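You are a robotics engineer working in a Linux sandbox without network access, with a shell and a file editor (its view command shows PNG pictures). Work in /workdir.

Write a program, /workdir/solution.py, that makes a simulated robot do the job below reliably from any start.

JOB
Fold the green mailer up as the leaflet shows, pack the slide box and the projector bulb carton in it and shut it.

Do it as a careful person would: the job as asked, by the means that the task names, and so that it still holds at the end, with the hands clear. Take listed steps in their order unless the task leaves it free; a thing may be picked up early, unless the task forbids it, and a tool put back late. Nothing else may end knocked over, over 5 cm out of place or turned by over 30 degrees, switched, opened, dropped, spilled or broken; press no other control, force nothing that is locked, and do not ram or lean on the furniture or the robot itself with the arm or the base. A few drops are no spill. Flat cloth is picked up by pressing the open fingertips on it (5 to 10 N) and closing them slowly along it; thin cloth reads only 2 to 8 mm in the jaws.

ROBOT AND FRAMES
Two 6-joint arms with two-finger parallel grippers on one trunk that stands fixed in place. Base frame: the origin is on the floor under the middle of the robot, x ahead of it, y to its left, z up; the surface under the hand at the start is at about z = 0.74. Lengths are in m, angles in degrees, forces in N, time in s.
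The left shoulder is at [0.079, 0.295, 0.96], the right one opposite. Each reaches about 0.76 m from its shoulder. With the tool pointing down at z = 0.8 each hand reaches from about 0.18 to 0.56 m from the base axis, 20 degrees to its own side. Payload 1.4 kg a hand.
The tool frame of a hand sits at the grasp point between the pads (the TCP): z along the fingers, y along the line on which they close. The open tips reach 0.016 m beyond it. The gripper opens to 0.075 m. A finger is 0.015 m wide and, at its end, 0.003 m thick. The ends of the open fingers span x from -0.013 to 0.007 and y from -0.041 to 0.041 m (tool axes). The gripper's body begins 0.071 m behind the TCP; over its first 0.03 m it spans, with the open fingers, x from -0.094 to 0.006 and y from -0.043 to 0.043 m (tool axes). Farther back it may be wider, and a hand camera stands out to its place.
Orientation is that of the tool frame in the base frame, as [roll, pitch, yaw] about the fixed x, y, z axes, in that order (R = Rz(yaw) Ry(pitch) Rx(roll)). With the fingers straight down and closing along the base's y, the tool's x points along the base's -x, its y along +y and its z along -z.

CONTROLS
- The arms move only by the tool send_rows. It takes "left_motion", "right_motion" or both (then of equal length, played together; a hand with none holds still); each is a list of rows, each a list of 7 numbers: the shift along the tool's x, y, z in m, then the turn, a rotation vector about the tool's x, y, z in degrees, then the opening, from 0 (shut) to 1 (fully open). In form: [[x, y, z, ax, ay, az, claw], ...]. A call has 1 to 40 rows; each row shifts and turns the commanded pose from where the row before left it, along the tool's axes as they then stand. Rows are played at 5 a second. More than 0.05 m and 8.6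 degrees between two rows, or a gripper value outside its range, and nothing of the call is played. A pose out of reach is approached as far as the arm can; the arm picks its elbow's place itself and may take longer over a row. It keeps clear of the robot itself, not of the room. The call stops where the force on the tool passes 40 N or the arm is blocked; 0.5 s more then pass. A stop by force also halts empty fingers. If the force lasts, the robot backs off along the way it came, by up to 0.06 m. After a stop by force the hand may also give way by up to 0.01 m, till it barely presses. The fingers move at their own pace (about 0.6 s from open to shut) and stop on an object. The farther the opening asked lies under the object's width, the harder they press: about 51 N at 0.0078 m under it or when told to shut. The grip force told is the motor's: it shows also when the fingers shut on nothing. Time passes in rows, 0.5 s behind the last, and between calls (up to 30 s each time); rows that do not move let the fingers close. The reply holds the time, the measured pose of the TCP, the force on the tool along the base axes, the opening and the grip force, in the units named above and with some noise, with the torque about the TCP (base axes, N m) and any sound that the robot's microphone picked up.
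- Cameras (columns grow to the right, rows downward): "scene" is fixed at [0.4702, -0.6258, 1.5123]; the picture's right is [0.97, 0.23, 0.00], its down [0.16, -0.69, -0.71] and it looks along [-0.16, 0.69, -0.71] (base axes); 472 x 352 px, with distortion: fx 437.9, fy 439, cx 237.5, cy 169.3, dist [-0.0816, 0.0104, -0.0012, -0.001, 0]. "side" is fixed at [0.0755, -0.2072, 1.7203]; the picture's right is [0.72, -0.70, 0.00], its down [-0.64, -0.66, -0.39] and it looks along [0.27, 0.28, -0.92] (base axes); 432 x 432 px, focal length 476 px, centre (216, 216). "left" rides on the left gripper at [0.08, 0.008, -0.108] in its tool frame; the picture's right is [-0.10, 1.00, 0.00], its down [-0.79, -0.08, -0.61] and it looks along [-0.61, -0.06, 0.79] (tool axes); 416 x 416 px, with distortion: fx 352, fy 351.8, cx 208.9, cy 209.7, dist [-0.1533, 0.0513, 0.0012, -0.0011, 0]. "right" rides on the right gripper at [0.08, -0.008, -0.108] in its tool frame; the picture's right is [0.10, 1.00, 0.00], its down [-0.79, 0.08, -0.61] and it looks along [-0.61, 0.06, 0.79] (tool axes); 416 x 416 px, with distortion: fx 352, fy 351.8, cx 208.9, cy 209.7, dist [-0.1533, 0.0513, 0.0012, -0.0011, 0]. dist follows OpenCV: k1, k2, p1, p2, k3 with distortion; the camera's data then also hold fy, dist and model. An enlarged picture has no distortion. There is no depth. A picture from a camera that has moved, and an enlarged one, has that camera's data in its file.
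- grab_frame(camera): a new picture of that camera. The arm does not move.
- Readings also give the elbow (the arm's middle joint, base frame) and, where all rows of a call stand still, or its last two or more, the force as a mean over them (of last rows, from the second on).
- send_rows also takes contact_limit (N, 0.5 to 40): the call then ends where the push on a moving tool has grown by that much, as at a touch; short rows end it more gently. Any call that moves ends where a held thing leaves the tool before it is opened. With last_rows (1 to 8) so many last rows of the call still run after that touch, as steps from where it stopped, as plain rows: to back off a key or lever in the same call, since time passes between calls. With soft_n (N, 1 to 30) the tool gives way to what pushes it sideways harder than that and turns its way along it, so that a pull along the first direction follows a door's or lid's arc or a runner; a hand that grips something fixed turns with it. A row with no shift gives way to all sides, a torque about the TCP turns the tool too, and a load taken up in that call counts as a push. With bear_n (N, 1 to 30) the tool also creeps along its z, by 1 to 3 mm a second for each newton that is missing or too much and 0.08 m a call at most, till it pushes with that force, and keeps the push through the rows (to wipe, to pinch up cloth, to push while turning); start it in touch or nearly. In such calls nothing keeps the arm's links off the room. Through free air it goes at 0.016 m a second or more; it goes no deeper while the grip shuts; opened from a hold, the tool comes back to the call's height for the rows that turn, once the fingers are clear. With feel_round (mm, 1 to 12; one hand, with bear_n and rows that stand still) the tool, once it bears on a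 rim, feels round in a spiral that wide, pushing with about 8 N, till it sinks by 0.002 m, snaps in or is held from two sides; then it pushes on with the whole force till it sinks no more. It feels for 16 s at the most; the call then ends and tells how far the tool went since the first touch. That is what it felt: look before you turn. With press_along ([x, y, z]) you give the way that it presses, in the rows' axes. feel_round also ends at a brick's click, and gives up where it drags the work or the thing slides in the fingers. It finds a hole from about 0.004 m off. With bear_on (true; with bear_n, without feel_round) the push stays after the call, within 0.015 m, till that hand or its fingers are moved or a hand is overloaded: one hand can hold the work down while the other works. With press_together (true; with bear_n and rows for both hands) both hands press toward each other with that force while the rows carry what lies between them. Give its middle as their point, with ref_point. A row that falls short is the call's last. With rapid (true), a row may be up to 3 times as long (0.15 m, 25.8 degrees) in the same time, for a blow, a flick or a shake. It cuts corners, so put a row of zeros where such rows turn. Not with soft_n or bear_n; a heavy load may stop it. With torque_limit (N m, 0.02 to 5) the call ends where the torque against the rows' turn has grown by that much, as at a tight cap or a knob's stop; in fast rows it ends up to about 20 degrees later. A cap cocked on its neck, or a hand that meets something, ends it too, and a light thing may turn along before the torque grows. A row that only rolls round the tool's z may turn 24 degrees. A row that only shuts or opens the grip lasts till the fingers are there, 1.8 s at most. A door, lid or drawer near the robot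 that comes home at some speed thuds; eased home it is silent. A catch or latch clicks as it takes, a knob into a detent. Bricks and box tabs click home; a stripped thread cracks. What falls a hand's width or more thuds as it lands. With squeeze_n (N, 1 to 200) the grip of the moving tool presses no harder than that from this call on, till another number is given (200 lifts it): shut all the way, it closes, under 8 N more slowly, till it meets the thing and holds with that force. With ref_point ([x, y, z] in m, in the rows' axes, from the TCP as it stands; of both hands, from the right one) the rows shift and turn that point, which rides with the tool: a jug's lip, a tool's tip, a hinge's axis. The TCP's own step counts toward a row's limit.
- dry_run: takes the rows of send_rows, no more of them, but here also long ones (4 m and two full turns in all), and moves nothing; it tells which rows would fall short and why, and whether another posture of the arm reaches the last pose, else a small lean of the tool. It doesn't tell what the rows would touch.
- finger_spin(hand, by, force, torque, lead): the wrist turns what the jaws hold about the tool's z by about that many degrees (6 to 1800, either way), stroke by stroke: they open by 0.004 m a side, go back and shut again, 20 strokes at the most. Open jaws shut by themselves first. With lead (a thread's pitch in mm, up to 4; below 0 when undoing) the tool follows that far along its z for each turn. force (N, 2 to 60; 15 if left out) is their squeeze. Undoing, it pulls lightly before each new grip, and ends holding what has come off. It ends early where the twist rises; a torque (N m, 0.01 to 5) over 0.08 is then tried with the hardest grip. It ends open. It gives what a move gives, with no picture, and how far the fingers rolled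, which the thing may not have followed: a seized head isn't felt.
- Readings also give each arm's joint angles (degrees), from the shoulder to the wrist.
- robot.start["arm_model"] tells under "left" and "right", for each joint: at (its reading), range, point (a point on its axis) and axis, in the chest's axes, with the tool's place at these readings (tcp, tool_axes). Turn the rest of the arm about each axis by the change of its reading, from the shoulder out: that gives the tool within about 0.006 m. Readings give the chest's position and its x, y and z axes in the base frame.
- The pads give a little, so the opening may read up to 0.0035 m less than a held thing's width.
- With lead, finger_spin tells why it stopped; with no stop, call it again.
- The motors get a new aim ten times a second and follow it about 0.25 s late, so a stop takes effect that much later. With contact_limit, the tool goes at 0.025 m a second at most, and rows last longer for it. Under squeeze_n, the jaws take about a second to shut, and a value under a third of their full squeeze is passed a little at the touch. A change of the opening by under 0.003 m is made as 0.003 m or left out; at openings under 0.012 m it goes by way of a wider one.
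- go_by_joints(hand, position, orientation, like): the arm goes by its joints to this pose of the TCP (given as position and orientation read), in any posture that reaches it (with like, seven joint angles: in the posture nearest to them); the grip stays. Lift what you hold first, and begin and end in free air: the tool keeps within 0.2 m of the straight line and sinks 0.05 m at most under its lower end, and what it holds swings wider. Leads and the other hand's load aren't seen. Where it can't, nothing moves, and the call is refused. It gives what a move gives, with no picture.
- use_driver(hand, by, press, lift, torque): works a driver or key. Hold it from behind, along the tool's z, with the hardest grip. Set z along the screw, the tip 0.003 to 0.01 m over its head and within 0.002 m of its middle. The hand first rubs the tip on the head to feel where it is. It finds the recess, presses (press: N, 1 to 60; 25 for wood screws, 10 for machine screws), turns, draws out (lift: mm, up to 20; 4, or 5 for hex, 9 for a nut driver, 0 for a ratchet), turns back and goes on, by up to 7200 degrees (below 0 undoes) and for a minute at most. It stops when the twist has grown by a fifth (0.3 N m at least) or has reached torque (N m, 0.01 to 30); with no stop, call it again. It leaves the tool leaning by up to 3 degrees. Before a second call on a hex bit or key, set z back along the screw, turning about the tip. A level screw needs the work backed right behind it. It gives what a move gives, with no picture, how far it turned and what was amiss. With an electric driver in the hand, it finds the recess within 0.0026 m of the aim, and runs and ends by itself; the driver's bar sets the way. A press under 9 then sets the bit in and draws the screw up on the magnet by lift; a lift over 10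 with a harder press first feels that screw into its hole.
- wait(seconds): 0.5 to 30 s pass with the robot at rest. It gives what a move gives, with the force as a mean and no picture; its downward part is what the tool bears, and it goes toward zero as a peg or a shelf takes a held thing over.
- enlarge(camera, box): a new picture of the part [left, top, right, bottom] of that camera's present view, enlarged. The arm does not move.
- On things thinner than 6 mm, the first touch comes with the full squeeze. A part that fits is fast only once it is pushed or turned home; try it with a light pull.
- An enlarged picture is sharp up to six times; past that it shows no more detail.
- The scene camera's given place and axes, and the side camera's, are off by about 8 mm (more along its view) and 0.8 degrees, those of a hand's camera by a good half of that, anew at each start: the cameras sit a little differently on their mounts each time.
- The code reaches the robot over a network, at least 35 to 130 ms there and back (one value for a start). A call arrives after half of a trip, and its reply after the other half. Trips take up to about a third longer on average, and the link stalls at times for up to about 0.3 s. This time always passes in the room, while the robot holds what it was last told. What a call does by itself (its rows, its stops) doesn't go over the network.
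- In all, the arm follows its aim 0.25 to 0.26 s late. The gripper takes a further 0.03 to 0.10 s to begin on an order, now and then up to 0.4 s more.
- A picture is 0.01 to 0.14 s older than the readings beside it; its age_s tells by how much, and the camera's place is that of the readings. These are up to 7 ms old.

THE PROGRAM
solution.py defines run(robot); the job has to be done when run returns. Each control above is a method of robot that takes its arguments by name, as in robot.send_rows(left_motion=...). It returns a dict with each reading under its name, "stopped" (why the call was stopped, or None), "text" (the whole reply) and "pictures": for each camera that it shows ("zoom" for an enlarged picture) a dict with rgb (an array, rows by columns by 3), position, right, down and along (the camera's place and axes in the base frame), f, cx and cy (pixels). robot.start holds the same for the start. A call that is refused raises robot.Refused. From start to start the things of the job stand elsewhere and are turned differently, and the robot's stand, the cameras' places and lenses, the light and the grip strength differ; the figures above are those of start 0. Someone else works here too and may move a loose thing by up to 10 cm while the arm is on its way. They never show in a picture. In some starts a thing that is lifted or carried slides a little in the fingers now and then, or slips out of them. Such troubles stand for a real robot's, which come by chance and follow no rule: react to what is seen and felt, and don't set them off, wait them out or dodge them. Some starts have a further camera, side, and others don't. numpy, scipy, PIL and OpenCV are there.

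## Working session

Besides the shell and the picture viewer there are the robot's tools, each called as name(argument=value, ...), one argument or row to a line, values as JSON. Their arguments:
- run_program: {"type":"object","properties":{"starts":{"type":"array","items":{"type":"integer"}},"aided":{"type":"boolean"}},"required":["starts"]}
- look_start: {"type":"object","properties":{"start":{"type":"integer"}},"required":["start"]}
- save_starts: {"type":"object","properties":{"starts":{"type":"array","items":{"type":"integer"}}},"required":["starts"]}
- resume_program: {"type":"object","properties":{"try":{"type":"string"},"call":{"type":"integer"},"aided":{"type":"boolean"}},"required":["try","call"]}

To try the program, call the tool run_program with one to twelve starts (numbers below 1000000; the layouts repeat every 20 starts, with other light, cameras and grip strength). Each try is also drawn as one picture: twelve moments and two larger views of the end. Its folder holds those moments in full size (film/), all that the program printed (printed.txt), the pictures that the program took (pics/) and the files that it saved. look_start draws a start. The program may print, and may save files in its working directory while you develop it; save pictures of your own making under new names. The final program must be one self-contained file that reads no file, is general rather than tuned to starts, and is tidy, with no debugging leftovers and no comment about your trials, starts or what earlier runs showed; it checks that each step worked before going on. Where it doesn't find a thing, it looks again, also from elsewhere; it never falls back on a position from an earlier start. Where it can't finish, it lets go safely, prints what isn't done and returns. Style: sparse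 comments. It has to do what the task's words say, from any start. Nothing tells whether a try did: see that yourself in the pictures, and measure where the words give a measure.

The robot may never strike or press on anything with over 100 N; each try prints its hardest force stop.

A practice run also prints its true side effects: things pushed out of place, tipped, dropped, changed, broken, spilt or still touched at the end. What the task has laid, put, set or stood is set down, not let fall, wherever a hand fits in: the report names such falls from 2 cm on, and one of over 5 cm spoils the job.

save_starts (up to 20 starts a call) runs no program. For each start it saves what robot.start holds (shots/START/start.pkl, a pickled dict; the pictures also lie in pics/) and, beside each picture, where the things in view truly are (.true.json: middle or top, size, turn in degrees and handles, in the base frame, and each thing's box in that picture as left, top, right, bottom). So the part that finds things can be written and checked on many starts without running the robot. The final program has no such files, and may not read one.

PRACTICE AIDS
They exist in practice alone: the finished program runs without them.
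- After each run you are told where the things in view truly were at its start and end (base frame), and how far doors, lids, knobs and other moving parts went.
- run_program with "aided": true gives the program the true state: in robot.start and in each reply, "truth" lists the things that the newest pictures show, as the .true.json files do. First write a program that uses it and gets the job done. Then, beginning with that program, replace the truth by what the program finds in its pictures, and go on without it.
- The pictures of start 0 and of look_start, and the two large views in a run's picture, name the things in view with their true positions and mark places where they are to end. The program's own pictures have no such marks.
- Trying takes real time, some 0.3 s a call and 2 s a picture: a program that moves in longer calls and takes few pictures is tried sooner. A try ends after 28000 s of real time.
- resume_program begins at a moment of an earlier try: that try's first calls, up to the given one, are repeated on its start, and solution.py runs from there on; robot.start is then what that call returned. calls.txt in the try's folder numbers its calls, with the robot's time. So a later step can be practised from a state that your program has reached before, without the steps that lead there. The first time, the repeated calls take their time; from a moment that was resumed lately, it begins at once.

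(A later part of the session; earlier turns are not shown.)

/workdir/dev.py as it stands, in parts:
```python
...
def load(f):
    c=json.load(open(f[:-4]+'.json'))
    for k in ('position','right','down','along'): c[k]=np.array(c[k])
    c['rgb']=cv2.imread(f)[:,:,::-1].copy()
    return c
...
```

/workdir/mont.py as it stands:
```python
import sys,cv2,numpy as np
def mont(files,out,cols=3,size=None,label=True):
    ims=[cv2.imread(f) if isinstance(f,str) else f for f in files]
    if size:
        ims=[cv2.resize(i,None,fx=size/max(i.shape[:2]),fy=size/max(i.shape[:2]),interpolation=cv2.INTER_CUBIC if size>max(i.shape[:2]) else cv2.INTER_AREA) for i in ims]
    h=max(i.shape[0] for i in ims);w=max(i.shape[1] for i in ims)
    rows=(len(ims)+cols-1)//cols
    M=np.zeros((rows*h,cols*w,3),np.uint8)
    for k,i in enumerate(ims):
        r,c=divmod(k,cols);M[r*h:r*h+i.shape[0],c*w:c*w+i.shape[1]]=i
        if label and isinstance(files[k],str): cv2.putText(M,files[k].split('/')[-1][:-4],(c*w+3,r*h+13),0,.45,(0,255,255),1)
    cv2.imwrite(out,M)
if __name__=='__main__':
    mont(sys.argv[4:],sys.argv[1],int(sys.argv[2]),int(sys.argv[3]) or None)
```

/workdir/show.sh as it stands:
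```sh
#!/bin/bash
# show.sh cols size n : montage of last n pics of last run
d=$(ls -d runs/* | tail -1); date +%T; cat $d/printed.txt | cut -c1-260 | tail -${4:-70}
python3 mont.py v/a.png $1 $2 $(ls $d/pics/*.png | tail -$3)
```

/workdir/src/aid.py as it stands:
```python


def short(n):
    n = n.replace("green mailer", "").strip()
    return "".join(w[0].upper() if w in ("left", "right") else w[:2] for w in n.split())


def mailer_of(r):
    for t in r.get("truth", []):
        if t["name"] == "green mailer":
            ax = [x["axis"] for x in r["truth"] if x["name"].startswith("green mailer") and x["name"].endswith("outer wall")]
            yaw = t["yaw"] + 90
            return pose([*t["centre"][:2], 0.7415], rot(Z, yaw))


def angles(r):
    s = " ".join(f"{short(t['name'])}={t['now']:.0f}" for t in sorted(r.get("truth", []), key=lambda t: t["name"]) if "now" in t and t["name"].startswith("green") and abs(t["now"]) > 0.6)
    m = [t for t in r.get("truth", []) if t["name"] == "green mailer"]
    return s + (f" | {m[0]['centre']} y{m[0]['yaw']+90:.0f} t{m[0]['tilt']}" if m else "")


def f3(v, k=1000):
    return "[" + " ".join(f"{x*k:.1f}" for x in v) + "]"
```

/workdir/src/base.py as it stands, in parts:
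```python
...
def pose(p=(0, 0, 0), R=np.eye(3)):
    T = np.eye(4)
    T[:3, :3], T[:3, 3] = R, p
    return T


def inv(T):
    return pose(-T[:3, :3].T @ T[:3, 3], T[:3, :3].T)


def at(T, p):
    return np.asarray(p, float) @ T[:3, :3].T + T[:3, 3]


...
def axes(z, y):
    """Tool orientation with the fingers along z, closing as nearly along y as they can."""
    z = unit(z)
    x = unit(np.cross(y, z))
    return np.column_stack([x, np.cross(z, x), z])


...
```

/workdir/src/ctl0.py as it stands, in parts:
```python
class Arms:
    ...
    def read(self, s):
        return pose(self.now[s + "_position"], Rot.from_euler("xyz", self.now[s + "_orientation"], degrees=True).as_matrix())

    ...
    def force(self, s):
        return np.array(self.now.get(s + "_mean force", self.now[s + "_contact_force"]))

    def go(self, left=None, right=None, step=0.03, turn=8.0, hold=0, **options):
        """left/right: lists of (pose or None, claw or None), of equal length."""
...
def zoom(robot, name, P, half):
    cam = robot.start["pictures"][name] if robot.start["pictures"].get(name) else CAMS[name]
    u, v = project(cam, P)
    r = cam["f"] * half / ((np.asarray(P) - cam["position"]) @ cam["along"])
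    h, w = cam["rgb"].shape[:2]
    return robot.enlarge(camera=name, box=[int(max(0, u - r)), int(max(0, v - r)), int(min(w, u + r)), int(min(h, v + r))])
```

run_program(
  starts=[15],
  aided=true,
)

```text
start 15: the program ran to its end; ended at 36 s after 27 calls; force stops 0; side effects: ml box is still touched; picture: runs/005_start15/film.png
truly, at the start (base frame, m): green mailer middle [0.316, 0.019, 0.741], turned -95.0 degrees; slide box middle [0.566, 0.312, 0.749], turned 92.0 degrees; green mailer inside top [0.32, 0.019, 0.743], turned -95.0 degrees; projector bulb carton middle [0.577, -0.217, 0.749], turned 15.0 degrees; knurled panel nut middle [0.31, -0.459, 0.755], turned -90.0 degrees; knurled panel nut middle [0.31, -0.401, 0.755], turned -90.0 degrees; cartridge fuse middle [0.371, -0.43, 0.761], turned -90.0 degrees; cartridge fuse middle [0.419, -0.43, 0.761], turned -90.0 degrees; fuse parts board middle [0.4, -0.43, 0.752], turned -90.0 degrees; main plug middle [0.49, -0.43, 0.772], turned -90.0 degrees; worn impeller middle [0.32, 0.61, 0.753], turned -90.0 degrees; panel cover middle [0.308, -0.68, 0.751], turned -90.0 degrees; green mailer right inner wall middle [0.3, -0.167, 0.741], turned to -0.0 degrees (shut 90.0, open 0.0); scrap tray middle [0.5, 0.565, 0.754], turned -90.0 degrees; fuse panel middle [0.475, -0.68, 0.763], turned -90.0 degrees; pump strainer middle [0.425, 0.8, 0.904], turned -90.0 degrees
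truly, at the end (base frame, m): green mailer middle [0.318, 0.025, 0.741], turned -95.0 degrees; slide box middle [0.566, 0.312, 0.749], turned 92.0 degrees; green mailer inside top [0.321, 0.024, 0.743], turned -95.0 degrees; projector bulb carton middle [0.577, -0.217, 0.749], turned 15.0 degrees; green mailer left inner wall middle [0.334, 0.211, 0.743], turned to 1.1 degrees (shut 90.0, open 0.0); green mailer left wall top middle [0.331, 0.176, 0.742], turned to 1.0 degrees (shut 90.0, open 0.0); green mailer front wall middle [0.234, 0.032, 0.742], turned to 0.0 degrees (shut 90.0, open 0.0); green mailer back wall middle [0.401, 0.018, 0.741], turned to 0.0 degrees (shut 90.0, open 0.0); green mailer right outer wall middle [0.307, -0.091, 0.742], turned to 0.0 degrees (shut 90.0, open 0.0); green mailer left outer wall middle [0.328, 0.14, 0.741], turned to 0.0 degrees (shut 90.0, open 0.0); green mailer right front ear middle [0.226, -0.07, 0.742], turned to 0.0 degrees (shut 90.0, open 0.0); green mailer right back ear middle [0.391, -0.085, 0.742], turned to 0.0 degrees (shut 90.0, open 0.0); green mailer left back ear middle [0.409, 0.12, 0.742], turned to 0.0 degrees (shut 90.0, open 0.0); green mailer right wall top middle [0.304, -0.127, 0.742], turned to -0.0 degrees (shut 90.0, open 0.0); green mailer left front ear middle [0.244, 0.134, 0.742], turned to -0.0 degrees (shut 90.0, open 0.0); green mailer right inner wall middle [0.301, -0.161, 0.742], turned to -0.0 degrees (shut 90.0, open 0.0)
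truly, parts that move: green mailer right inner wall turns from 90 (shut) to 0 (open) degrees: -0 at the start, -0 to -0 on the way, -0 at the end; green mailer left inner wall turns from 90 (shut) to 0 (open) degrees: -0 at the start, -0 to 2 on the way, 1.1 at the end; green mailer front wall turns from 90 (shut) to 0 (open) degrees: 0 at the start, 0 to 0 on the way, 0 at the end; green mailer back wall turns from 90 (shut) to 0 (open) degrees: -0 at the start, -0 to -0 on the way, 0 at the end; green mailer left wall top turns from 90 (shut) to 0 (open) degrees: -0 at the start, -0.1 to 2.1 on the way, 1 at the end; green mailer right outer wall turns from 90 (shut) to 0 (open) degrees: -0 at the start, -0 to -0 on the way, 0 at the end; green mailer right front ear turns from 90 (shut) to 0 (open) degrees: -0 at the start, -0 to -0 on the way, 0 at the end; green mailer right back ear turns from 90 (shut) to 0 (open) degrees: 0 at the start, 0 to 0 on the way, 0 at the end
R cmd [0.0 -20.0 20.0] is [1.3 -21.0 22.7] F [-0.6 -0.9 1.0]  | [0.316, 0.019, 0.741] y-5 t0
R cmd [0.0 -20.0 15.0] is [1.4 -20.5 17.6] F [-0.3 -0.5 0.7]  | [0.316, 0.019, 0.741] y-5 t0
R cmd [0.0 -20.0 10.0] is [2.1 -20.6 12.9] F [-0.1 0.2 1.5]  | [0.316, 0.019, 0.741] y-5 t0
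R cmd [0.0 -20.0 5.0] is [1.6 -19.6 12.5] F [-0.5 -1.4 4.0]  | [0.316, 0.02, 0.741] y-5 t0
R cmd [0.0 -20.0 0.0] is [2.2 -17.2 12.0] F [-0.5 -1.9 6.2]  | [0.317, 0.022, 0.741] y-5 t0
R cmd [0.0 -20.0 -5.0] is [2.8 -15.0 11.4] F [-1.5 -3.9 9.0]  | [0.317, 0.024, 0.741] y-5 t0
L cmd [25.0 245.0 20.0] is [26.1 246.3 20.7] F [-1.7 0.2 0.5]  | [0.317, 0.024, 0.741] y-5 t0
L cmd [25.0 245.0 15.0] is [25.5 246.6 15.9] F [-0.3 0.0 0.5]  | [0.317, 0.024, 0.741] y-5 t0
L cmd [25.0 245.0 12.0] is [25.9 246.6 13.4] F [0.1 0.3 0.7]  | [0.317, 0.024, 0.741] y-5 t0
L cmd [25.0 245.0 9.0] is [26.3 246.1 12.4] F [-0.8 0.7 3.6]  | [0.317, 0.024, 0.741] y-5 t0
L cmd [25.0 245.0 6.0] is [26.3 246.1 12.3] F [-0.7 1.0 5.5]  | [0.317, 0.024, 0.741] y-5 t0
  look  | [0.317, 0.024, 0.741] y-5 t0
Lin cmd [25.0 230.0 8.0] is [26.4 244.5 12.6] F [-1.3 5.7 8.0]  | [0.317, 0.025, 0.741] y-5 t0
Lin cmd [25.0 225.0 8.0] is [26.4 243.7 12.7] F [-0.4 6.5 7.7]  | [0.317, 0.025, 0.741] y-5 t0
Lin cmd [25.0 220.0 8.0] is [26.4 243.2 12.8] F [-1.9 7.8 11.1]  | [0.317, 0.025, 0.741] y-5 t0
Lin cmd [25.0 215.0 8.0] is [26.7 232.3 12.8] F [-0.8 5.8 7.6]  | [0.317, 0.025, 0.741] y-5 t0
Lin cmd [25.0 210.0 8.0] is [26.6 231.9 12.8] F [-0.7 7.5 8.9]  | [0.318, 0.025, 0.741] y-5 t0
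  look  | [0.318, 0.025, 0.741] y-5 t0
Lup cmd [25.0 210.0 15.0] is [26.6 228.7 13.7] F [1.2 5.2 0.6]  | [0.317, 0.025, 0.741] y-5 t0
Lup cmd [25.0 210.0 20.0] is [26.6 228.7 15.5] F [1.8 4.7 -1.5]  | [0.317, 0.025, 0.741] y-5 t0
Lup cmd [25.0 209.0 25.0] is [26.4 228.2 20.7] F [1.0 5.3 -1.0] Linwa=2 Louwa=1 Lwato=2 | [0.317, 0.025, 0.741] y-5 t0
Lup cmd [25.0 207.0 35.0] is [23.2 211.6 30.8] F [-0.3 0.3 -0.9] Linwa=1 Lwato=1 | [0.317, 0.025, 0.741] y-5 t0
Lup cmd [25.0 204.0 45.0] is [22.7 208.4 40.1] F [0.3 0.1 -0.8] Linwa=1 Lwato=1 | [0.318, 0.025, 0.741] y-5 t0
  look Linwa=1 Lwato=1 | [0.318, 0.025, 0.741] y-5 t0
```

```bash
cd /workdir; ./show.sh 2 0 4
```

```text
20:01:25
R cmd [0.0 -20.0 20.0] is [1.3 -21.0 22.7] F [-0.6 -0.9 1.0]  | [0.316, 0.019, 0.741] y-5 t0
R cmd [0.0 -20.0 15.0] is [1.4 -20.5 17.6] F [-0.3 -0.5 0.7]  | [0.316, 0.019, 0.741] y-5 t0
R cmd [0.0 -20.0 10.0] is [2.1 -20.6 12.9] F [-0.1 0.2 1.5]  | [0.316, 0.019, 0.741] y-5 t0
R cmd [0.0 -20.0 5.0] is [1.6 -19.6 12.5] F [-0.5 -1.4 4.0]  | [0.316, 0.02, 0.741] y-5 t0
R cmd [0.0 -20.0 0.0] is [2.2 -17.2 12.0] F [-0.5 -1.9 6.2]  | [0.317, 0.022, 0.741] y-5 t0
R cmd [0.0 -20.0 -5.0] is [2.8 -15.0 11.4] F [-1.5 -3.9 9.0]  | [0.317, 0.024, 0.741] y-5 t0
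L cmd [25.0 245.0 20.0] is [26.1 246.3 20.7] F [-1.7 0.2 0.5]  | [0.317, 0.024, 0.741] y-5 t0
L cmd [25.0 245.0 15.0] is [25.5 246.6 15.9] F [-0.3 0.0 0.5]  | [0.317, 0.024, 0.741] y-5 t0
L cmd [25.0 245.0 12.0] is [25.9 246.6 13.4] F [0.1 0.3 0.7]  | [0.317, 0.024, 0.741] y-5 t0
L cmd [25.0 245.0 9.0] is [26.3 246.1 12.4] F [-0.8 0.7 3.6]  | [0.317, 0.024, 0.741] y-5 t0
L cmd [25.0 245.0 6.0] is [26.3 246.1 12.3] F [-0.7 1.0 5.5]  | [0.317, 0.024, 0.741] y-5 t0
  look  | [0.317, 0.024, 0.741] y-5 t0
Lin cmd [25.0 230.0 8.0] is [26.4 244.5 12.6] F [-1.3 5.7 8.0]  | [0.317, 0.025, 0.741] y-5 t0
Lin cmd [25.0 225.0 8.0] is [26.4 243.7 12.7] F [-0.4 6.5 7.7]  | [0.317, 0.025, 0.741] y-5 t0
Lin cmd [25.0 220.0 8.0] is [26.4 243.2 12.8] F [-1.9 7.8 11.1]  | [0.317, 0.025, 0.741] y-5 t0
Lin cmd [25.0 215.0 8.0] is [26.7 232.3 12.8] F [-0.8 5.8 7.6]  | [0.317, 0.025, 0.741] y-5 t0
Lin cmd [25.0 210.0 8.0] is [26.6 231.9 12.8] F [-0.7 7.5 8.9]  | [0.318, 0.025, 0.741] y-5 t0
  look  | [0.318, 0.025, 0.741] y-5 t0
Lup cmd [25.0 210.0 15.0] is [26.6 228.7 13.7] F [1.2 5.2 0.6]  | [0.317, 0.025, 0.741] y-5 t0
Lup cmd [25.0 210.0 20.0] is [26.6 228.7 15.5] F [1.8 4.7 -1.5]  | [0.317, 0.025, 0.741] y-5 t0
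Lup cmd [25.0 209.0 25.0] is [26.4 228.2 20.7] F [1.0 5.3 -1.0] Linwa=2 Louwa=1 Lwato=2 | [0.317, 0.025, 0.741] y-5 t0
Lup cmd [25.0 207.0 35.0] is [23.2 211.6 30.8] F [-0.3 0.3 -0.9] Linwa=1 Lwato=1 | [0.317, 0.025, 0.741] y-5 t0
Lup cmd [25.0 204.0 45.0] is [22.7 208.4 40.1] F [0.3 0.1 -0.8] Linwa=1 Lwato=1 | [0.318, 0.025, 0.741] y-5 t0
  look Linwa=1 Lwato=1 | [0.318, 0.025, 0.741] y-5 t0
```

View /workdir/v/a.png

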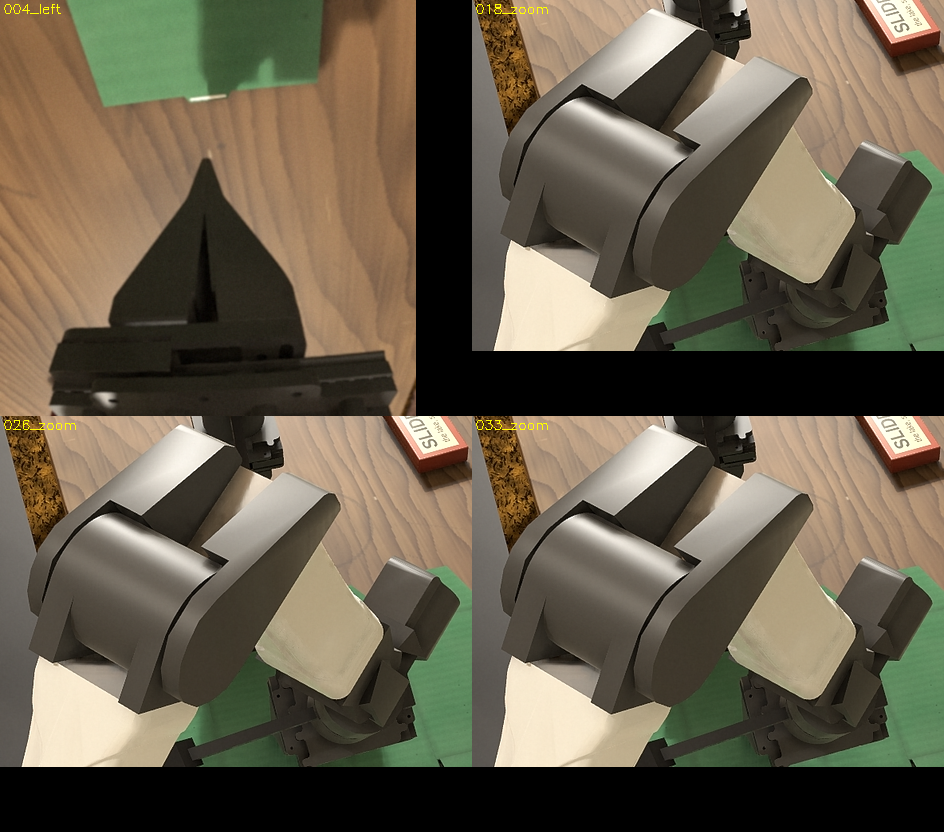

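```bash
cd /workdir; cat > pre.py <<'E'
def setup(robot):
    global A,M,Mi,RB
    RB=robot
    A=Arms(robot); M=mailer_of(robot.start); Mi=inv(M)
def relocate():
    global M,Mi
    m=mailer_of(A.now)
    if m is not None: M=m; Mi=inv(M)
TIP=0.014
def P(p,z,y,off=(0,0,TIP)):
    R=axes(z,y); return M@pose(np.array(p)/1000-R@np.array(off),R)
def log(tag,s,off=(0,0,TIP)): print(tag,f3(at(Mi@A.cmd[s],off)),f3(at(Mi@A.read(s),off)),'F',f3(M[:3,:3].T@A.force(s),1),angles(A.now))
def look(p=(0,120,30),h=.15,cam='scene'): return zoom(RB,cam,at(M,np.array(p)/1000),h)
def tilt(d,deg): return -Z*np.cos(np.radians(deg))+np.array(d)*np.sin(np.radians(deg))
def touch(s,p,z,y,off=(0,0,TIP),claw=0,top=10):
    mv=lambda T,**k:A.go(**{s:[(T,claw)]},**k)
    mv(P([p[0],p[1],top],z,y,off),hold=2)
    mv(P([p[0],p[1],-10],z,y,off),hold=2,step=.005)
    h=at(Mi@A.read(s),off)[2]*1000
    log('touch',s,off)
    return h
E
cat > exp.py <<'E'
def run(robot):
    setup(robot)
    zr=tilt(Y,15)
    A.go(left=[(P([0,245,120],-Z,Y),0)],right=[(P([0,-20,120],zr,Y),0)])
    touch('right',[0,-20],zr,Y); A.go(right=[(P([0,-20,-16],zr,Y),0)])
    relocate()
    for name,z,y,claw,off in (('V2',tilt(-Y,12),Y,0,(0,-.002,TIP)),('V3',tilt(-Y,30),Y,.6,(0,.0225,TIP)),('V4',tilt(-Y,55),Y,.6,(0,.0225,TIP))):
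        print(name)
        mv=lambda p,**k:A.go(left=[(P(p,z,y,off),claw)],**k)
        mv([25,235,50])
        h=touch('left',[25,232],z,y,off,claw)
        mv([25,232,h-1]); mv([25,208,h-1],step=.005,hold=1); log('in','left',off)
        look((0,215,0),.06); robot.grab_frame(camera='left')
        mv([25,206,h+12],step=.004);log('up','left',off)
        look((0,215,0),.06)
        mv([25,200,h+30],step=.004);log('up','left',off)
        look((0,215,0),.06)
        if [t['now'] for t in A.now['truth'] if t['name'].endswith('left outer wall')][0]>4: break
        mv([25,200,50])
E
cat > b.sh <<'E'
cat src/base.py src/ctl0.py src/aid.py pre.py exp.py > solution.py
E
sed -i 's/; cat $d\/printed.txt.*$//' show.sh; sh b.sh
```

```text
(no output)
```

run_program(
  starts=[18],
  aided=true,
)

```text
start 18: the program ran to its end; ended at 31 s after 27 calls; force stops 0; side effects: ml box is still touched; ml box left inner is still touched; picture: runs/006_start18/film.png
truly, at the start (base frame, m): green mailer middle [0.336, -0.103, 0.741], turned -91.0 degrees; slide box middle [0.49, 0.253, 0.749], turned -8.0 degrees; green mailer inside top [0.34, -0.103, 0.743], turned -91.0 degrees; projector bulb carton middle [0.543, -0.367, 0.749], turned -74.0 degrees; pump strainer middle [0.375, 0.65, 0.904], turned -90.0 degrees; pump housing middle [0.384, 0.642, 0.869], turned -90.0 degrees; pump gasket middle [0.375, 0.65, 0.841], turned -90.0 degrees; scrap tray middle [0.45, 0.415, 0.754], turned -90.0 degrees; worn impeller middle [0.27, 0.46, 0.753], turned -90.0 degrees; pump motor middle [0.375, 0.65, 0.828], turned -90.0 degrees; knurled panel nut middle [0.26, -0.551, 0.755], turned -90.0 degrees; knurled panel nut middle [0.26, -0.609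, 0.755], turned -90.0 degrees; cartridge fuse middle [0.321, -0.58, 0.761], turned -90.0 degrees; cartridge fuse middle [0.369, -0.58, 0.761], turned -90.0 degrees; fuse parts board middle [0.35, -0.58, 0.752], turned -90.0 degrees; main plug middle [0.44, -0.58, 0.772], turned -90.0 degrees
truly, at the end (base frame, m): green mailer middle [0.336, -0.103, 0.741], turned -91.0 degrees; slide box middle [0.49, 0.253, 0.749], turned -8.0 degrees; green mailer inside top [0.34, -0.103, 0.743], turned -91.0 degrees; projector bulb carton middle [0.543, -0.367, 0.749], turned -74.0 degrees; green mailer left inner wall middle [0.34, 0.082, 0.758], turned to 4.0 degrees (shut 90.0, open 0.0); green mailer left wall top middle [0.339, 0.049, 0.749], turned to 4.4 degrees (shut 90.0, open 0.0); green mailer back wall middle [0.42, -0.104, 0.741], turned to 0.0 degrees (shut 90.0, open 0.0); green mailer front wall middle [0.253, -0.101, 0.741], turned to 0.0 degrees (shut 90.0, open 0.0); green mailer right outer wall middle [0.334, -0.219, 0.741], turned to 0.0 degrees (shut 90.0, open 0.0); green mailer left outer wall middle [0.338, 0.013, 0.745], turned to 6.3 degrees (shut 90.0, open 0.0); green mailer right back ear middle [0.417, -0.207, 0.741], turned to 0.0 degrees (shut 90.0, open 0.0); green mailer right front ear middle [0.252, -0.204, 0.742], turned to 0.0 degrees (shut 90.0, open 0.0); green mailer left back ear middle [0.421, -0.002, 0.742], turned to 0.0 degrees (shut 90.0, open 0.0); green mailer right wall top middle [0.333, -0.255, 0.742], turned to -0.0 degrees (shut 90.0, open 0.0); green mailer left front ear middle [0.256, 0.001, 0.742], turned to 0.0 degrees (shut 90.0, open 0.0); green mailer right inner wall middle [0.333, -0.29, 0.742], turned to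 -0.0 degrees (shut 90.0, open 0.0)
truly, parts that move: green mailer left inner wall turns from 90 (shut) to 0 (open) degrees: -0 at the start, -0 to 4 on the way, 4 at the end; green mailer front wall turns from 90 (shut) to 0 (open) degrees: 0 at the start, 0 to 0 on the way, 0 at the end; green mailer right outer wall turns from 90 (shut) to 0 (open) degrees: -0 at the start, -0 to -0 on the way, 0 at the end; green mailer back wall turns from 90 (shut) to 0 (open) degrees: -0 at the start, -0 to -0 on the way, 0 at the end; green mailer left wall top turns from 90 (shut) to 0 (open) degrees: -0 at the start, -0 to 4.4 on the way, 4.4 at the end; green mailer right front ear turns from 90 (shut) to 0 (open) degrees: -0 at the start, -0 to -0 on the way, 0 at the end; green mailer right back ear turns from 90 (shut) to 0 (open) degrees: 0 at the start, 0 to 0 on the way, 0 at the end; green mailer right wall top turns from 90 (shut) to 0 (open) degrees: -0 at the start, -0 to -0 on the way, -0 at the end
touch [0.0 -20.0 -10.0] [1.2 -19.6 3.2] F [-0.7 -2.2 10.7]  | [0.336, -0.103, 0.741] y-1 t0
V2
touch [25.0 232.0 -10.0] [26.4 231.4 3.3] F [-1.7 1.8 8.1]  | [0.336, -0.103, 0.741] y-1 t0
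in [25.0 208.0 2.3] [24.6 211.9 4.2] F [1.2 0.9 3.3]  | [0.336, -0.103, 0.741] y-1 t0
up [25.0 206.0 15.3] [23.7 211.4 11.6] F [0.9 -0.1 -1.2] Louwa=2 | [0.336, -0.103, 0.741] y-1 t0
up [25.0 200.0 33.3] [23.8 202.8 30.0] F [-0.5 -0.9 -0.8]  | [0.336, -0.103, 0.741] y-1 t0
V3
touch [25.0 232.0 -10.0] [25.8 231.9 6.5] F [-1.8 2.6 10.1]  | [0.336, -0.103, 0.741] y-1 t0
in [25.0 208.0 5.5] [22.8 213.1 7.7] F [-1.3 1.9 0.5]  | [0.336, -0.103, 0.741] y-1 t0
up [25.0 206.0 18.5] [22.8 212.7 13.8] F [0.9 1.8 -0.8] Linwa=1 Louwa=2 Lwato=1 | [0.336, -0.103, 0.741] y-1 t0
up [25.0 200.0 36.5] [22.8 209.9 30.4] F [-0.5 2.2 0.1] Linwa=4 Louwa=6 Lwato=4 | [0.336, -0.103, 0.741] y-1 t0
```

```bash
cd /workdir; ./show.sh 4 380 12
```

```text
20:04:03
```

View /workdir/v/a.png

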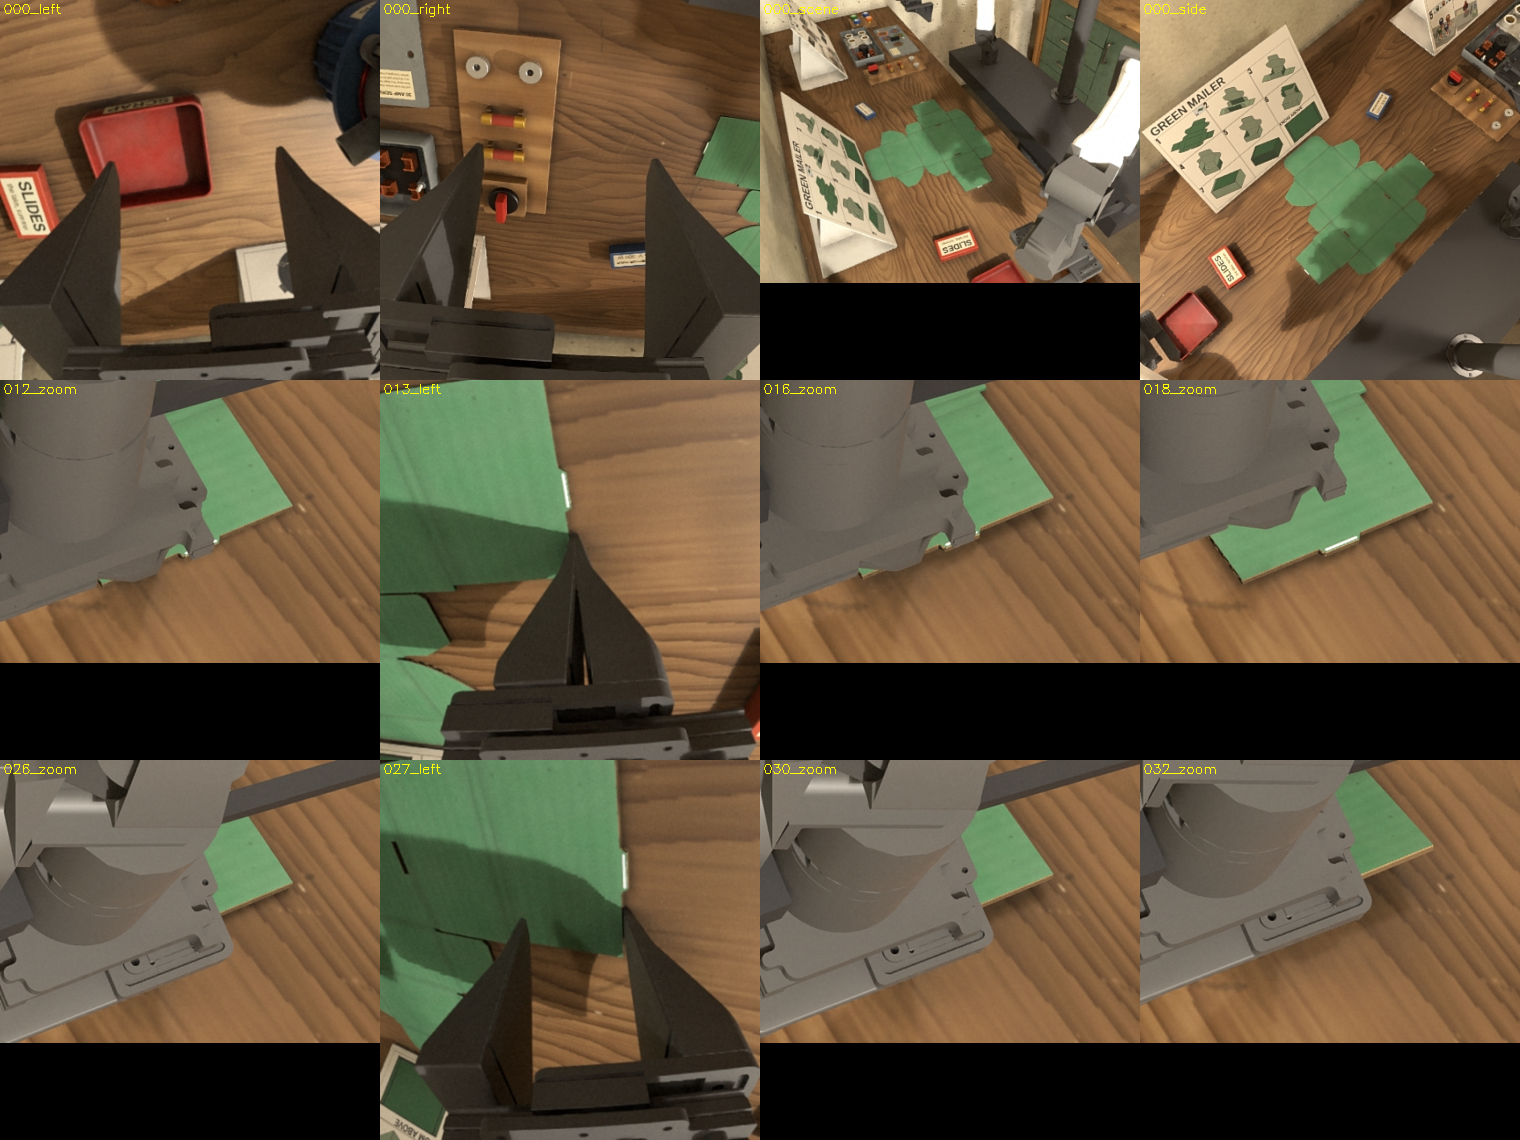

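```bash
cd /workdir; tail -3 runs/006_start18/calls.txt; cat > exp.py <<'E'
def run(robot):
    global CAMS
    import pickle
    CAMS=pickle.load(open('/workdir/shots/18/start.pkl','rb'))['pictures']
    setup(robot)
    z,y,claw,off=tilt(-Y,30),Y,.6,(0,.0225,TIP)
    A.cmd['left']=P([25,200,36.5],z,y,off); A.claw['left']=claw
    A.cmd['right']=P([0,-20,-16],tilt(Y,15),Y); A.claw['right']=0
    A.go(right=[(P([0,-20,15],tilt(Y,15),Y),0),(P([0,-60,15],tilt(Y,40),Y),0),(P([0,-60,-14],tilt(Y,40),Y),0)])
    def arc(r,a): return [25,78+r*np.cos(np.radians(a)),5+r*np.sin(np.radians(a))]
    mv=lambda ps,**k:A.go(left=[(P(p,z,y,off),claw) for p in ps],**k)
    for r,a in ((122,25),(118,35),(112,45),(105,55)):
        mv([arc(r,a)],step=.006); log(f'a{a}','left',off)
    look((0,120,50),.15,'side')
    mv([arc(100,45),arc(100,35),arc(100,25)],step=.006); log('back','left',off)
    mv([[25,190,25]]); log('back','left',off)
    A.now=robot.wait(seconds=5); log('5s','left',off)
    look((0,120,50),.15,'side')
    z=tilt(-Y,60);claw=0;off=(0,0,TIP)
    mv([[25,190,25]]); 
    for a in (50,70,90,110,130):
        mv([arc(50,a-10),arc(50,a)],step=.008); log(f'b{a}','left',off)
        mv([arc(50,a-20),[25,135,40]],step=.01); log(f'  rel','left',off)
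    A.now=robot.wait(seconds=10); log('10s','left',off)
    look((0,120,50),.15,'side')
E
sed -i 's/cam = robot.start\["pictures"\]\[name\] if.*/cam = robot.start["pictures"].get(name) or CAMS[name]/' src/ctl0.py; sh b.sh
```

```text
25 28.8 s enlarge
26 30.5 s send_rows
27 30.7 s enlarge
```

resume_program(
  try="006_start18",
  call=26,
  aided=true,
)

```text
start 18: the program ran to its end; ended at 84 s after 23 calls; force stops 0; side effects: ml box is still touched; picture: runs/007_start18/film.png
truly, at the start (base frame, m): green mailer middle [0.336, -0.103, 0.741], turned -91.0 degrees; slide box middle [0.49, 0.253, 0.749], turned -8.0 degrees; green mailer inside top [0.34, -0.103, 0.743], turned -91.0 degrees; projector bulb carton middle [0.543, -0.367, 0.749], turned -74.0 degrees; pump strainer middle [0.375, 0.65, 0.904], turned -90.0 degrees; pump housing middle [0.384, 0.642, 0.869], turned -90.0 degrees; pump gasket middle [0.375, 0.65, 0.841], turned -90.0 degrees; scrap tray middle [0.45, 0.415, 0.754], turned -90.0 degrees; worn impeller middle [0.27, 0.46, 0.753], turned -90.0 degrees; pump motor middle [0.375, 0.65, 0.828], turned -90.0 degrees; knurled panel nut middle [0.26, -0.551, 0.755], turned -90.0 degrees; knurled panel nut middle [0.26, -0.609, 0.755], turned -90.0 degrees; cartridge fuse middle [0.321, -0.58, 0.761], turned -90.0 degrees; cartridge fuse middle [0.369, -0.58, 0.761], turned -90.0 degrees; fuse parts board middle [0.35, -0.58, 0.752], turned -90.0 degrees; main plug middle [0.44, -0.58, 0.772], turned -90.0 degrees
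truly, at the end (base frame, m): green mailer middle [0.337, -0.101, 0.741], turned -91.0 degrees; slide box middle [0.49, 0.253, 0.749], turned -8.0 degrees; green mailer inside top [0.341, -0.101, 0.743], turned -91.0 degrees; projector bulb carton middle [0.543, -0.367, 0.749], turned -74.0 degrees; green mailer left wall top middle [0.34, 0.051, 0.742], turned to 0.4 degrees (shut 90.0, open 0.0); green mailer left outer wall middle [0.339, 0.015, 0.742], turned to 0.1 degrees (shut 90.0, open 0.0); green mailer right outer wall middle [0.334, -0.217, 0.742], turned to 0.0 degrees (shut 90.0, open 0.0); green mailer left inner wall middle [0.341, 0.086, 0.742], turned to 0.6 degrees (shut 90.0, open 0.0); green mailer left back ear middle [0.422, 0.0, 0.742], turned to -0.0 degrees (shut 90.0, open 0.0); green mailer right wall top middle [0.333, -0.253, 0.742], turned to -0.0 degrees (shut 90.0, open 0.0); green mailer right front ear middle [0.252, -0.202, 0.742], turned to 0.1 degrees (shut 90.0, open 0.0); green mailer right back ear middle [0.417, -0.205, 0.742], turned to 0.1 degrees (shut 90.0, open 0.0); green mailer front wall middle [0.253, -0.099, 0.742], turned to 0.1 degrees (shut 90.0, open 0.0); green mailer back wall middle [0.421, -0.103, 0.741], turned to 0.0 degrees (shut 90.0, open 0.0); green mailer right inner wall middle [0.333, -0.288, 0.742], turned to -0.0 degrees (shut 90.0, open 0.0); green mailer left front ear middle [0.257, 0.003, 0.742], turned to -0.0 degrees (shut 90.0, open 0.0)
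truly, parts that move: green mailer left inner wall turns from 90 (shut) to 0 (open) degrees: -0 at the start, -0 to 4 on the way, 0.6 at the end; green mailer front wall turns from 90 (shut) to 0 (open) degrees: 0 at the start, 0 to 0.1 on the way, 0.1 at the end; green mailer right outer wall turns from 90 (shut) to 0 (open) degrees: -0 at the start, -0 to -0 on the way, 0 at the end; green mailer back wall turns from 90 (shut) to 0 (open) degrees: -0 at the start, -0 to -0 on the way, 0 at the end; green mailer left wall top turns from 90 (shut) to 0 (open) degrees: -0 at the start, -0 to 4.4 on the way, 0.4 at the end; green mailer right front ear turns from 90 (shut) to 0 (open) degrees: -0 at the start, -0 to 0.1 on the way, 0.1 at the end; green mailer right back ear turns from 90 (shut) to 0 (open) degrees: 0 at the start, 0 to 0.1 on the way, 0.1 at the end; green mailer right wall top turns from 90 (shut) to 0 (open) degrees: -0 at the start, -0 to -0 on the way, -0 at the end
a25 [25.0 188.6 56.6] [24.2 190.5 53.7] F [0.3 -0.5 -0.9]  | [0.337, -0.102, 0.741] y-1 t0
a35 [25.0 174.7 72.7] [23.0 176.2 69.5] F [-1.9 0.8 -0.9]  | [0.337, -0.102, 0.741] y-1 t0
a45 [25.0 157.2 84.2] [24.0 157.5 82.7] F [2.3 0.1 -1.1]  | [0.337, -0.102, 0.741] y-1 t0
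a55 [25.0 138.2 91.0] [24.9 137.8 93.7] F [-0.2 0.3 -0.1]  | [0.337, -0.102, 0.741] y-1 t0
back [25.0 168.6 47.3] [24.8 168.3 50.2] F [-3.5 1.4 1.1]  | [0.337, -0.102, 0.741] y-1 t0
back [25.0 190.0 25.0] [25.7 188.4 28.3] F [-1.1 -0.1 0.6]  | [0.337, -0.102, 0.741] y-1 t0
5s [25.0 190.0 25.0] [25.5 188.5 28.3] F [0.3 -0.1 0.5]  | [0.337, -0.102, 0.741] y-1 t0
b50 [25.0 110.1 43.3] [22.0 111.6 41.5] F [1.5 0.2 -2.1]  | [0.337, -0.102, 0.741] y-1 t0
  rel [25.0 135.0 40.0] [23.4 134.4 37.0] F [-2.8 0.2 1.2]  | [0.337, -0.102, 0.741] y-1 t0
b70 [25.0 95.1 52.0] [21.5 97.4 48.9] F [0.5 -1.0 -0.9]  | [0.337, -0.102, 0.741] y-1 t0
  rel [25.0 135.0 40.0] [26.2 133.6 41.4] F [0.5 0.0 0.5]  | [0.337, -0.102, 0.741] y-1 t0
b90 [25.0 78.0 55.0] [22.5 78.7 54.5] F [1.8 -0.8 -1.5]  | [0.337, -0.101, 0.741] y-1 t0
  rel [25.0 135.0 40.0] [27.1 133.2 41.5] F [-1.6 -0.6 -1.3]  | [0.337, -0.101, 0.741] y-1 t0
b110 [25.0 60.9 52.0] [23.2 61.7 53.0] F [0.3 1.3 0.3]  | [0.337, -0.101, 0.741] y-1 t0
  rel [25.0 135.0 40.0] [26.1 134.1 39.4] F [1.1 -1.6 -1.1]  | [0.337, -0.101, 0.741] y-1 t0
b130 [25.0 45.9 43.3] [23.4 47.3 45.2] F [-0.6 1.2 1.3]  | [0.337, -0.101, 0.741] y-1 t0
  rel [25.0 135.0 40.0] [25.0 134.4 38.1] F [1.0 -1.1 -0.9]  | [0.337, -0.101, 0.741] y-1 t0
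10s [25.0 135.0 40.0] [24.9 134.4 38.3] F [0.7 -0.4 -0.7]  | [0.337, -0.101, 0.741] y-1 t0
```

```bash
cd /workdir; cat > exp.py <<'E'
def run(robot):
    setup(robot)
    zr=tilt(Y,35)
    z,y,claw,off=tilt(-Y,30),Y,.6,(0,.0225,TIP)
    A.go(left=[(P([25,235,120],z,y,off),claw)],right=[(P([0,-55,120],zr,Y),0)])
    touch('right',[0,-55],zr,Y); A.go(right=[(P([0,-55,-16],zr,Y),0)])
    relocate()
    mv=lambda ps,**k:A.go(left=[(P(p,z,y,off),claw) for p in ps],**k)
    h=touch('left',[25,232],z,y,off,claw)
    mv([[25,232,h-1]]); mv([[25,205,h-1]],step=.005); log('in','left',off)
    def arc(r,a): return [25,78+r*np.cos(np.radians(a)),5+r*np.sin(np.radians(a))]
    for r,a in ((126,10),(120,20),(114,30),(108,40),(100,50),(90,60)):
        mv([arc(r,a)],step=.006); log(f'a{a}','left',off)
    look((0,120,50),.15,'side')
    mv([arc(90,45),arc(90,35),arc(100,25)],step=.006); log('back','left',off)
    mv([[25,190,20]]); log('back','left',off)
    A.now=robot.wait(seconds=5); log('5s','left',off)
    look((0,120,50),.15,'side')
    z=tilt(-Y,60);claw=0;off=(0,0,TIP)
    mv([[25,190,20]]); 
    for a in (50,70,90,110,130):
        mv([arc(50,a-10),arc(50,a)],step=.008); log(f'b{a}','left',off)
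        mv([arc(50,a-20),[25,140,20]],step=.01); log(f'  rel','left',off)
    A.now=robot.wait(seconds=10); log('10s','left',off)
    look((0,120,50),.15,'side')
E
sh b.sh
```

```text
(no output)
```

run_program(
  starts=[18],
  aided=true,
)

```text
start 18: the program ran to its end; ended at 71 s after 32 calls; force stops 0; side effects: ml box is still touched; picture: runs/008_start18/film.png
truly, at the start (base frame, m): green mailer middle [0.336, -0.103, 0.741], turned -91.0 degrees; slide box middle [0.49, 0.253, 0.749], turned -8.0 degrees; green mailer inside top [0.34, -0.103, 0.743], turned -91.0 degrees; projector bulb carton middle [0.543, -0.367, 0.749], turned -74.0 degrees; pump strainer middle [0.375, 0.65, 0.904], turned -90.0 degrees; pump housing middle [0.384, 0.642, 0.869], turned -90.0 degrees; pump gasket middle [0.375, 0.65, 0.841], turned -90.0 degrees; scrap tray middle [0.45, 0.415, 0.754], turned -90.0 degrees; worn impeller middle [0.27, 0.46, 0.753], turned -90.0 degrees; pump motor middle [0.375, 0.65, 0.828], turned -90.0 degrees; knurled panel nut middle [0.26, -0.551, 0.755], turned -90.0 degrees; knurled panel nut middle [0.26, -0.609, 0.755], turned -90.0 degrees; cartridge fuse middle [0.321, -0.58, 0.761], turned -90.0 degrees; cartridge fuse middle [0.369, -0.58, 0.761], turned -90.0 degrees; fuse parts board middle [0.35, -0.58, 0.752], turned -90.0 degrees; main plug middle [0.44, -0.58, 0.772], turned -90.0 degrees
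truly, at the end (base frame, m): green mailer middle [0.337, -0.097, 0.741], turned -91.0 degrees; slide box middle [0.49, 0.253, 0.749], turned -8.0 degrees; green mailer inside top [0.341, -0.097, 0.743], turned -91.0 degrees; projector bulb carton middle [0.543, -0.367, 0.749], turned -74.0 degrees; green mailer left wall top middle [0.341, 0.055, 0.742], turned to -0.0 degrees (shut 90.0, open 0.0); green mailer left outer wall middle [0.34, 0.019, 0.741], turned to -0.0 degrees (shut 90.0, open 0.0); green mailer right outer wall middle [0.334, -0.213, 0.742], turned to 0.0 degrees (shut 90.0, open 0.0); green mailer left inner wall middle [0.342, 0.09, 0.742], turned to -0.0 degrees (shut 90.0, open 0.0); green mailer left back ear middle [0.422, 0.003, 0.742], turned to 0.0 degrees (shut 90.0, open 0.0); green mailer right wall top middle [0.333, -0.249, 0.742], turned to -0.0 degrees (shut 90.0, open 0.0); green mailer right back ear middle [0.417, -0.202, 0.742], turned to 0.0 degrees (shut 90.0, open 0.0); green mailer right front ear middle [0.252, -0.198, 0.742], turned to 0.0 degrees (shut 90.0, open 0.0); green mailer front wall middle [0.253, -0.095, 0.742], turned to 0.0 degrees (shut 90.0, open 0.0); green mailer back wall middle [0.421, -0.099, 0.741], turned to 0.0 degrees (shut 90.0, open 0.0); green mailer left front ear middle [0.257, 0.007, 0.742], turned to -0.0 degrees (shut 90.0, open 0.0); green mailer right inner wall middle [0.333, -0.284, 0.742], turned to -0.0 degrees (shut 90.0, open 0.0)
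truly, parts that move: green mailer right outer wall turns from 90 (shut) to 0 (open) degrees: -0 at the start, -0 to -0 on the way, 0 at the end; green mailer left inner wall turns from 90 (shut) to 0 (open) degrees: -0 at the start, -0 to -0 on the way, -0 at the end; green mailer right wall top turns from 90 (shut) to 0 (open) degrees: -0 at the start, -0 to -0 on the way, -0 at the end; green mailer left wall top turns from 90 (shut) to 0 (open) degrees: -0 at the start, -0 to -0 on the way, -0 at the end; green mailer right front ear turns from 90 (shut) to 0 (open) degrees: -0 at the start, -0 to -0 on the way, 0 at the end; green mailer right back ear turns from 90 (shut) to 0 (open) degrees: 0 at the start, 0 to 0 on the way, 0 at the end; green mailer front wall turns from 90 (shut) to 0 (open) degrees: 0 at the start, 0 to 0.1 on the way, 0 at the end; green mailer back wall turns from 90 (shut) to 0 (open) degrees: -0 at the start, -0 to -0 on the way, 0 at the end
touch [0.0 -55.0 -10.0] [1.1 -54.0 4.0] F [-2.0 -3.4 9.7]  | [0.336, -0.101, 0.741] y-1 t0
touch [25.0 232.0 -10.0] [25.5 230.9 6.1] F [-1.5 2.1 9.6]  | [0.337, -0.099, 0.741] y-1 t0
in [25.0 205.0 5.1] [25.9 213.1 7.3] F [-2.3 3.2 2.1]  | [0.337, -0.099, 0.741] y-1 t0
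a10 [25.0 202.1 26.9] [24.8 205.0 22.8] F [0.6 -0.6 -1.0]  | [0.337, -0.099, 0.741] y-1 t0
a20 [25.0 190.8 46.0] [24.0 193.1 41.6] F [-0.3 -0.3 -1.1]  | [0.337, -0.099, 0.741] y-1 t0
a30 [25.0 176.7 62.0] [23.4 178.4 58.6] F [-2.6 0.1 -1.1]  | [0.337, -0.099, 0.741] y-1 t0
a40 [25.0 160.7 74.4] [23.1 161.7 71.1] F [-2.8 1.5 -0.9]  | [0.337, -0.099, 0.741] y-1 t0
a50 [25.0 142.3 81.6] [23.2 143.5 80.4] F [-1.0 1.1 -1.2]  | [0.337, -0.099, 0.741] y-1 t0
a60 [25.0 123.0 82.9] [24.4 123.3 84.5] F [-1.0 1.1 -0.3]  | [0.337, -0.098, 0.741] y-1 t0
back [25.0 168.6 47.3] [25.5 168.1 48.6] F [0.9 -1.6 -0.4]  | [0.337, -0.098, 0.741] y-1 t0
back [25.0 190.0 20.0] [25.7 189.7 21.4] F [0.0 -0.4 0.8]  | [0.337, -0.098, 0.741] y-1 t0
5s [25.0 190.0 20.0] [25.6 189.7 21.4] F [-0.0 -0.2 0.5]  | [0.337, -0.098, 0.741] y-1 t0
b50 [25.0 110.1 43.3] [21.2 111.3 40.4] F [0.2 0.7 -0.1]  | [0.337, -0.098, 0.741] y-1 t0
  rel [25.0 140.0 20.0] [26.7 138.2 21.8] F [-0.3 -0.8 0.4]  | [0.337, -0.098, 0.741] y-1 t0
b70 [25.0 95.1 52.0] [21.2 96.4 49.0] F [0.8 -0.6 -0.9]  | [0.337, -0.098, 0.741] y-1 t0
  rel [25.0 140.0 20.0] [26.8 138.7 21.7] F [-0.6 -0.8 0.5]  | [0.337, -0.098, 0.741] y-1 t0
b90 [25.0 78.0 55.0] [21.7 80.4 52.6] F [1.0 -1.2 -1.4]  | [0.337, -0.098, 0.741] y-1 t0
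  rel [25.0 140.0 20.0] [27.5 138.9 22.3] F [-1.0 -0.0 0.9]  | [0.337, -0.098, 0.741] y-1 t0
b110 [25.0 60.9 52.0] [23.2 63.2 53.2] F [-1.7 -0.2 -0.5]  | [0.337, -0.098, 0.741] y-1 t0
  rel [25.0 140.0 20.0] [27.2 138.8 21.5] F [0.0 0.0 0.5]  | [0.337, -0.098, 0.741] y-1 t0
b130 [25.0 45.9 43.3] [24.0 47.5 45.6] F [-0.9 0.4 1.2]  | [0.337, -0.098, 0.741] y-1 t0
  rel [25.0 140.0 20.0] [26.5 139.7 21.6] F [-1.1 -0.3 0.8]  | [0.337, -0.097, 0.741] y-1 t0
10s [25.0 140.0 20.0] [26.2 139.8 21.4] F [-0.1 -0.2 0.3]  | [0.337, -0.097, 0.741] y-1 t0
```

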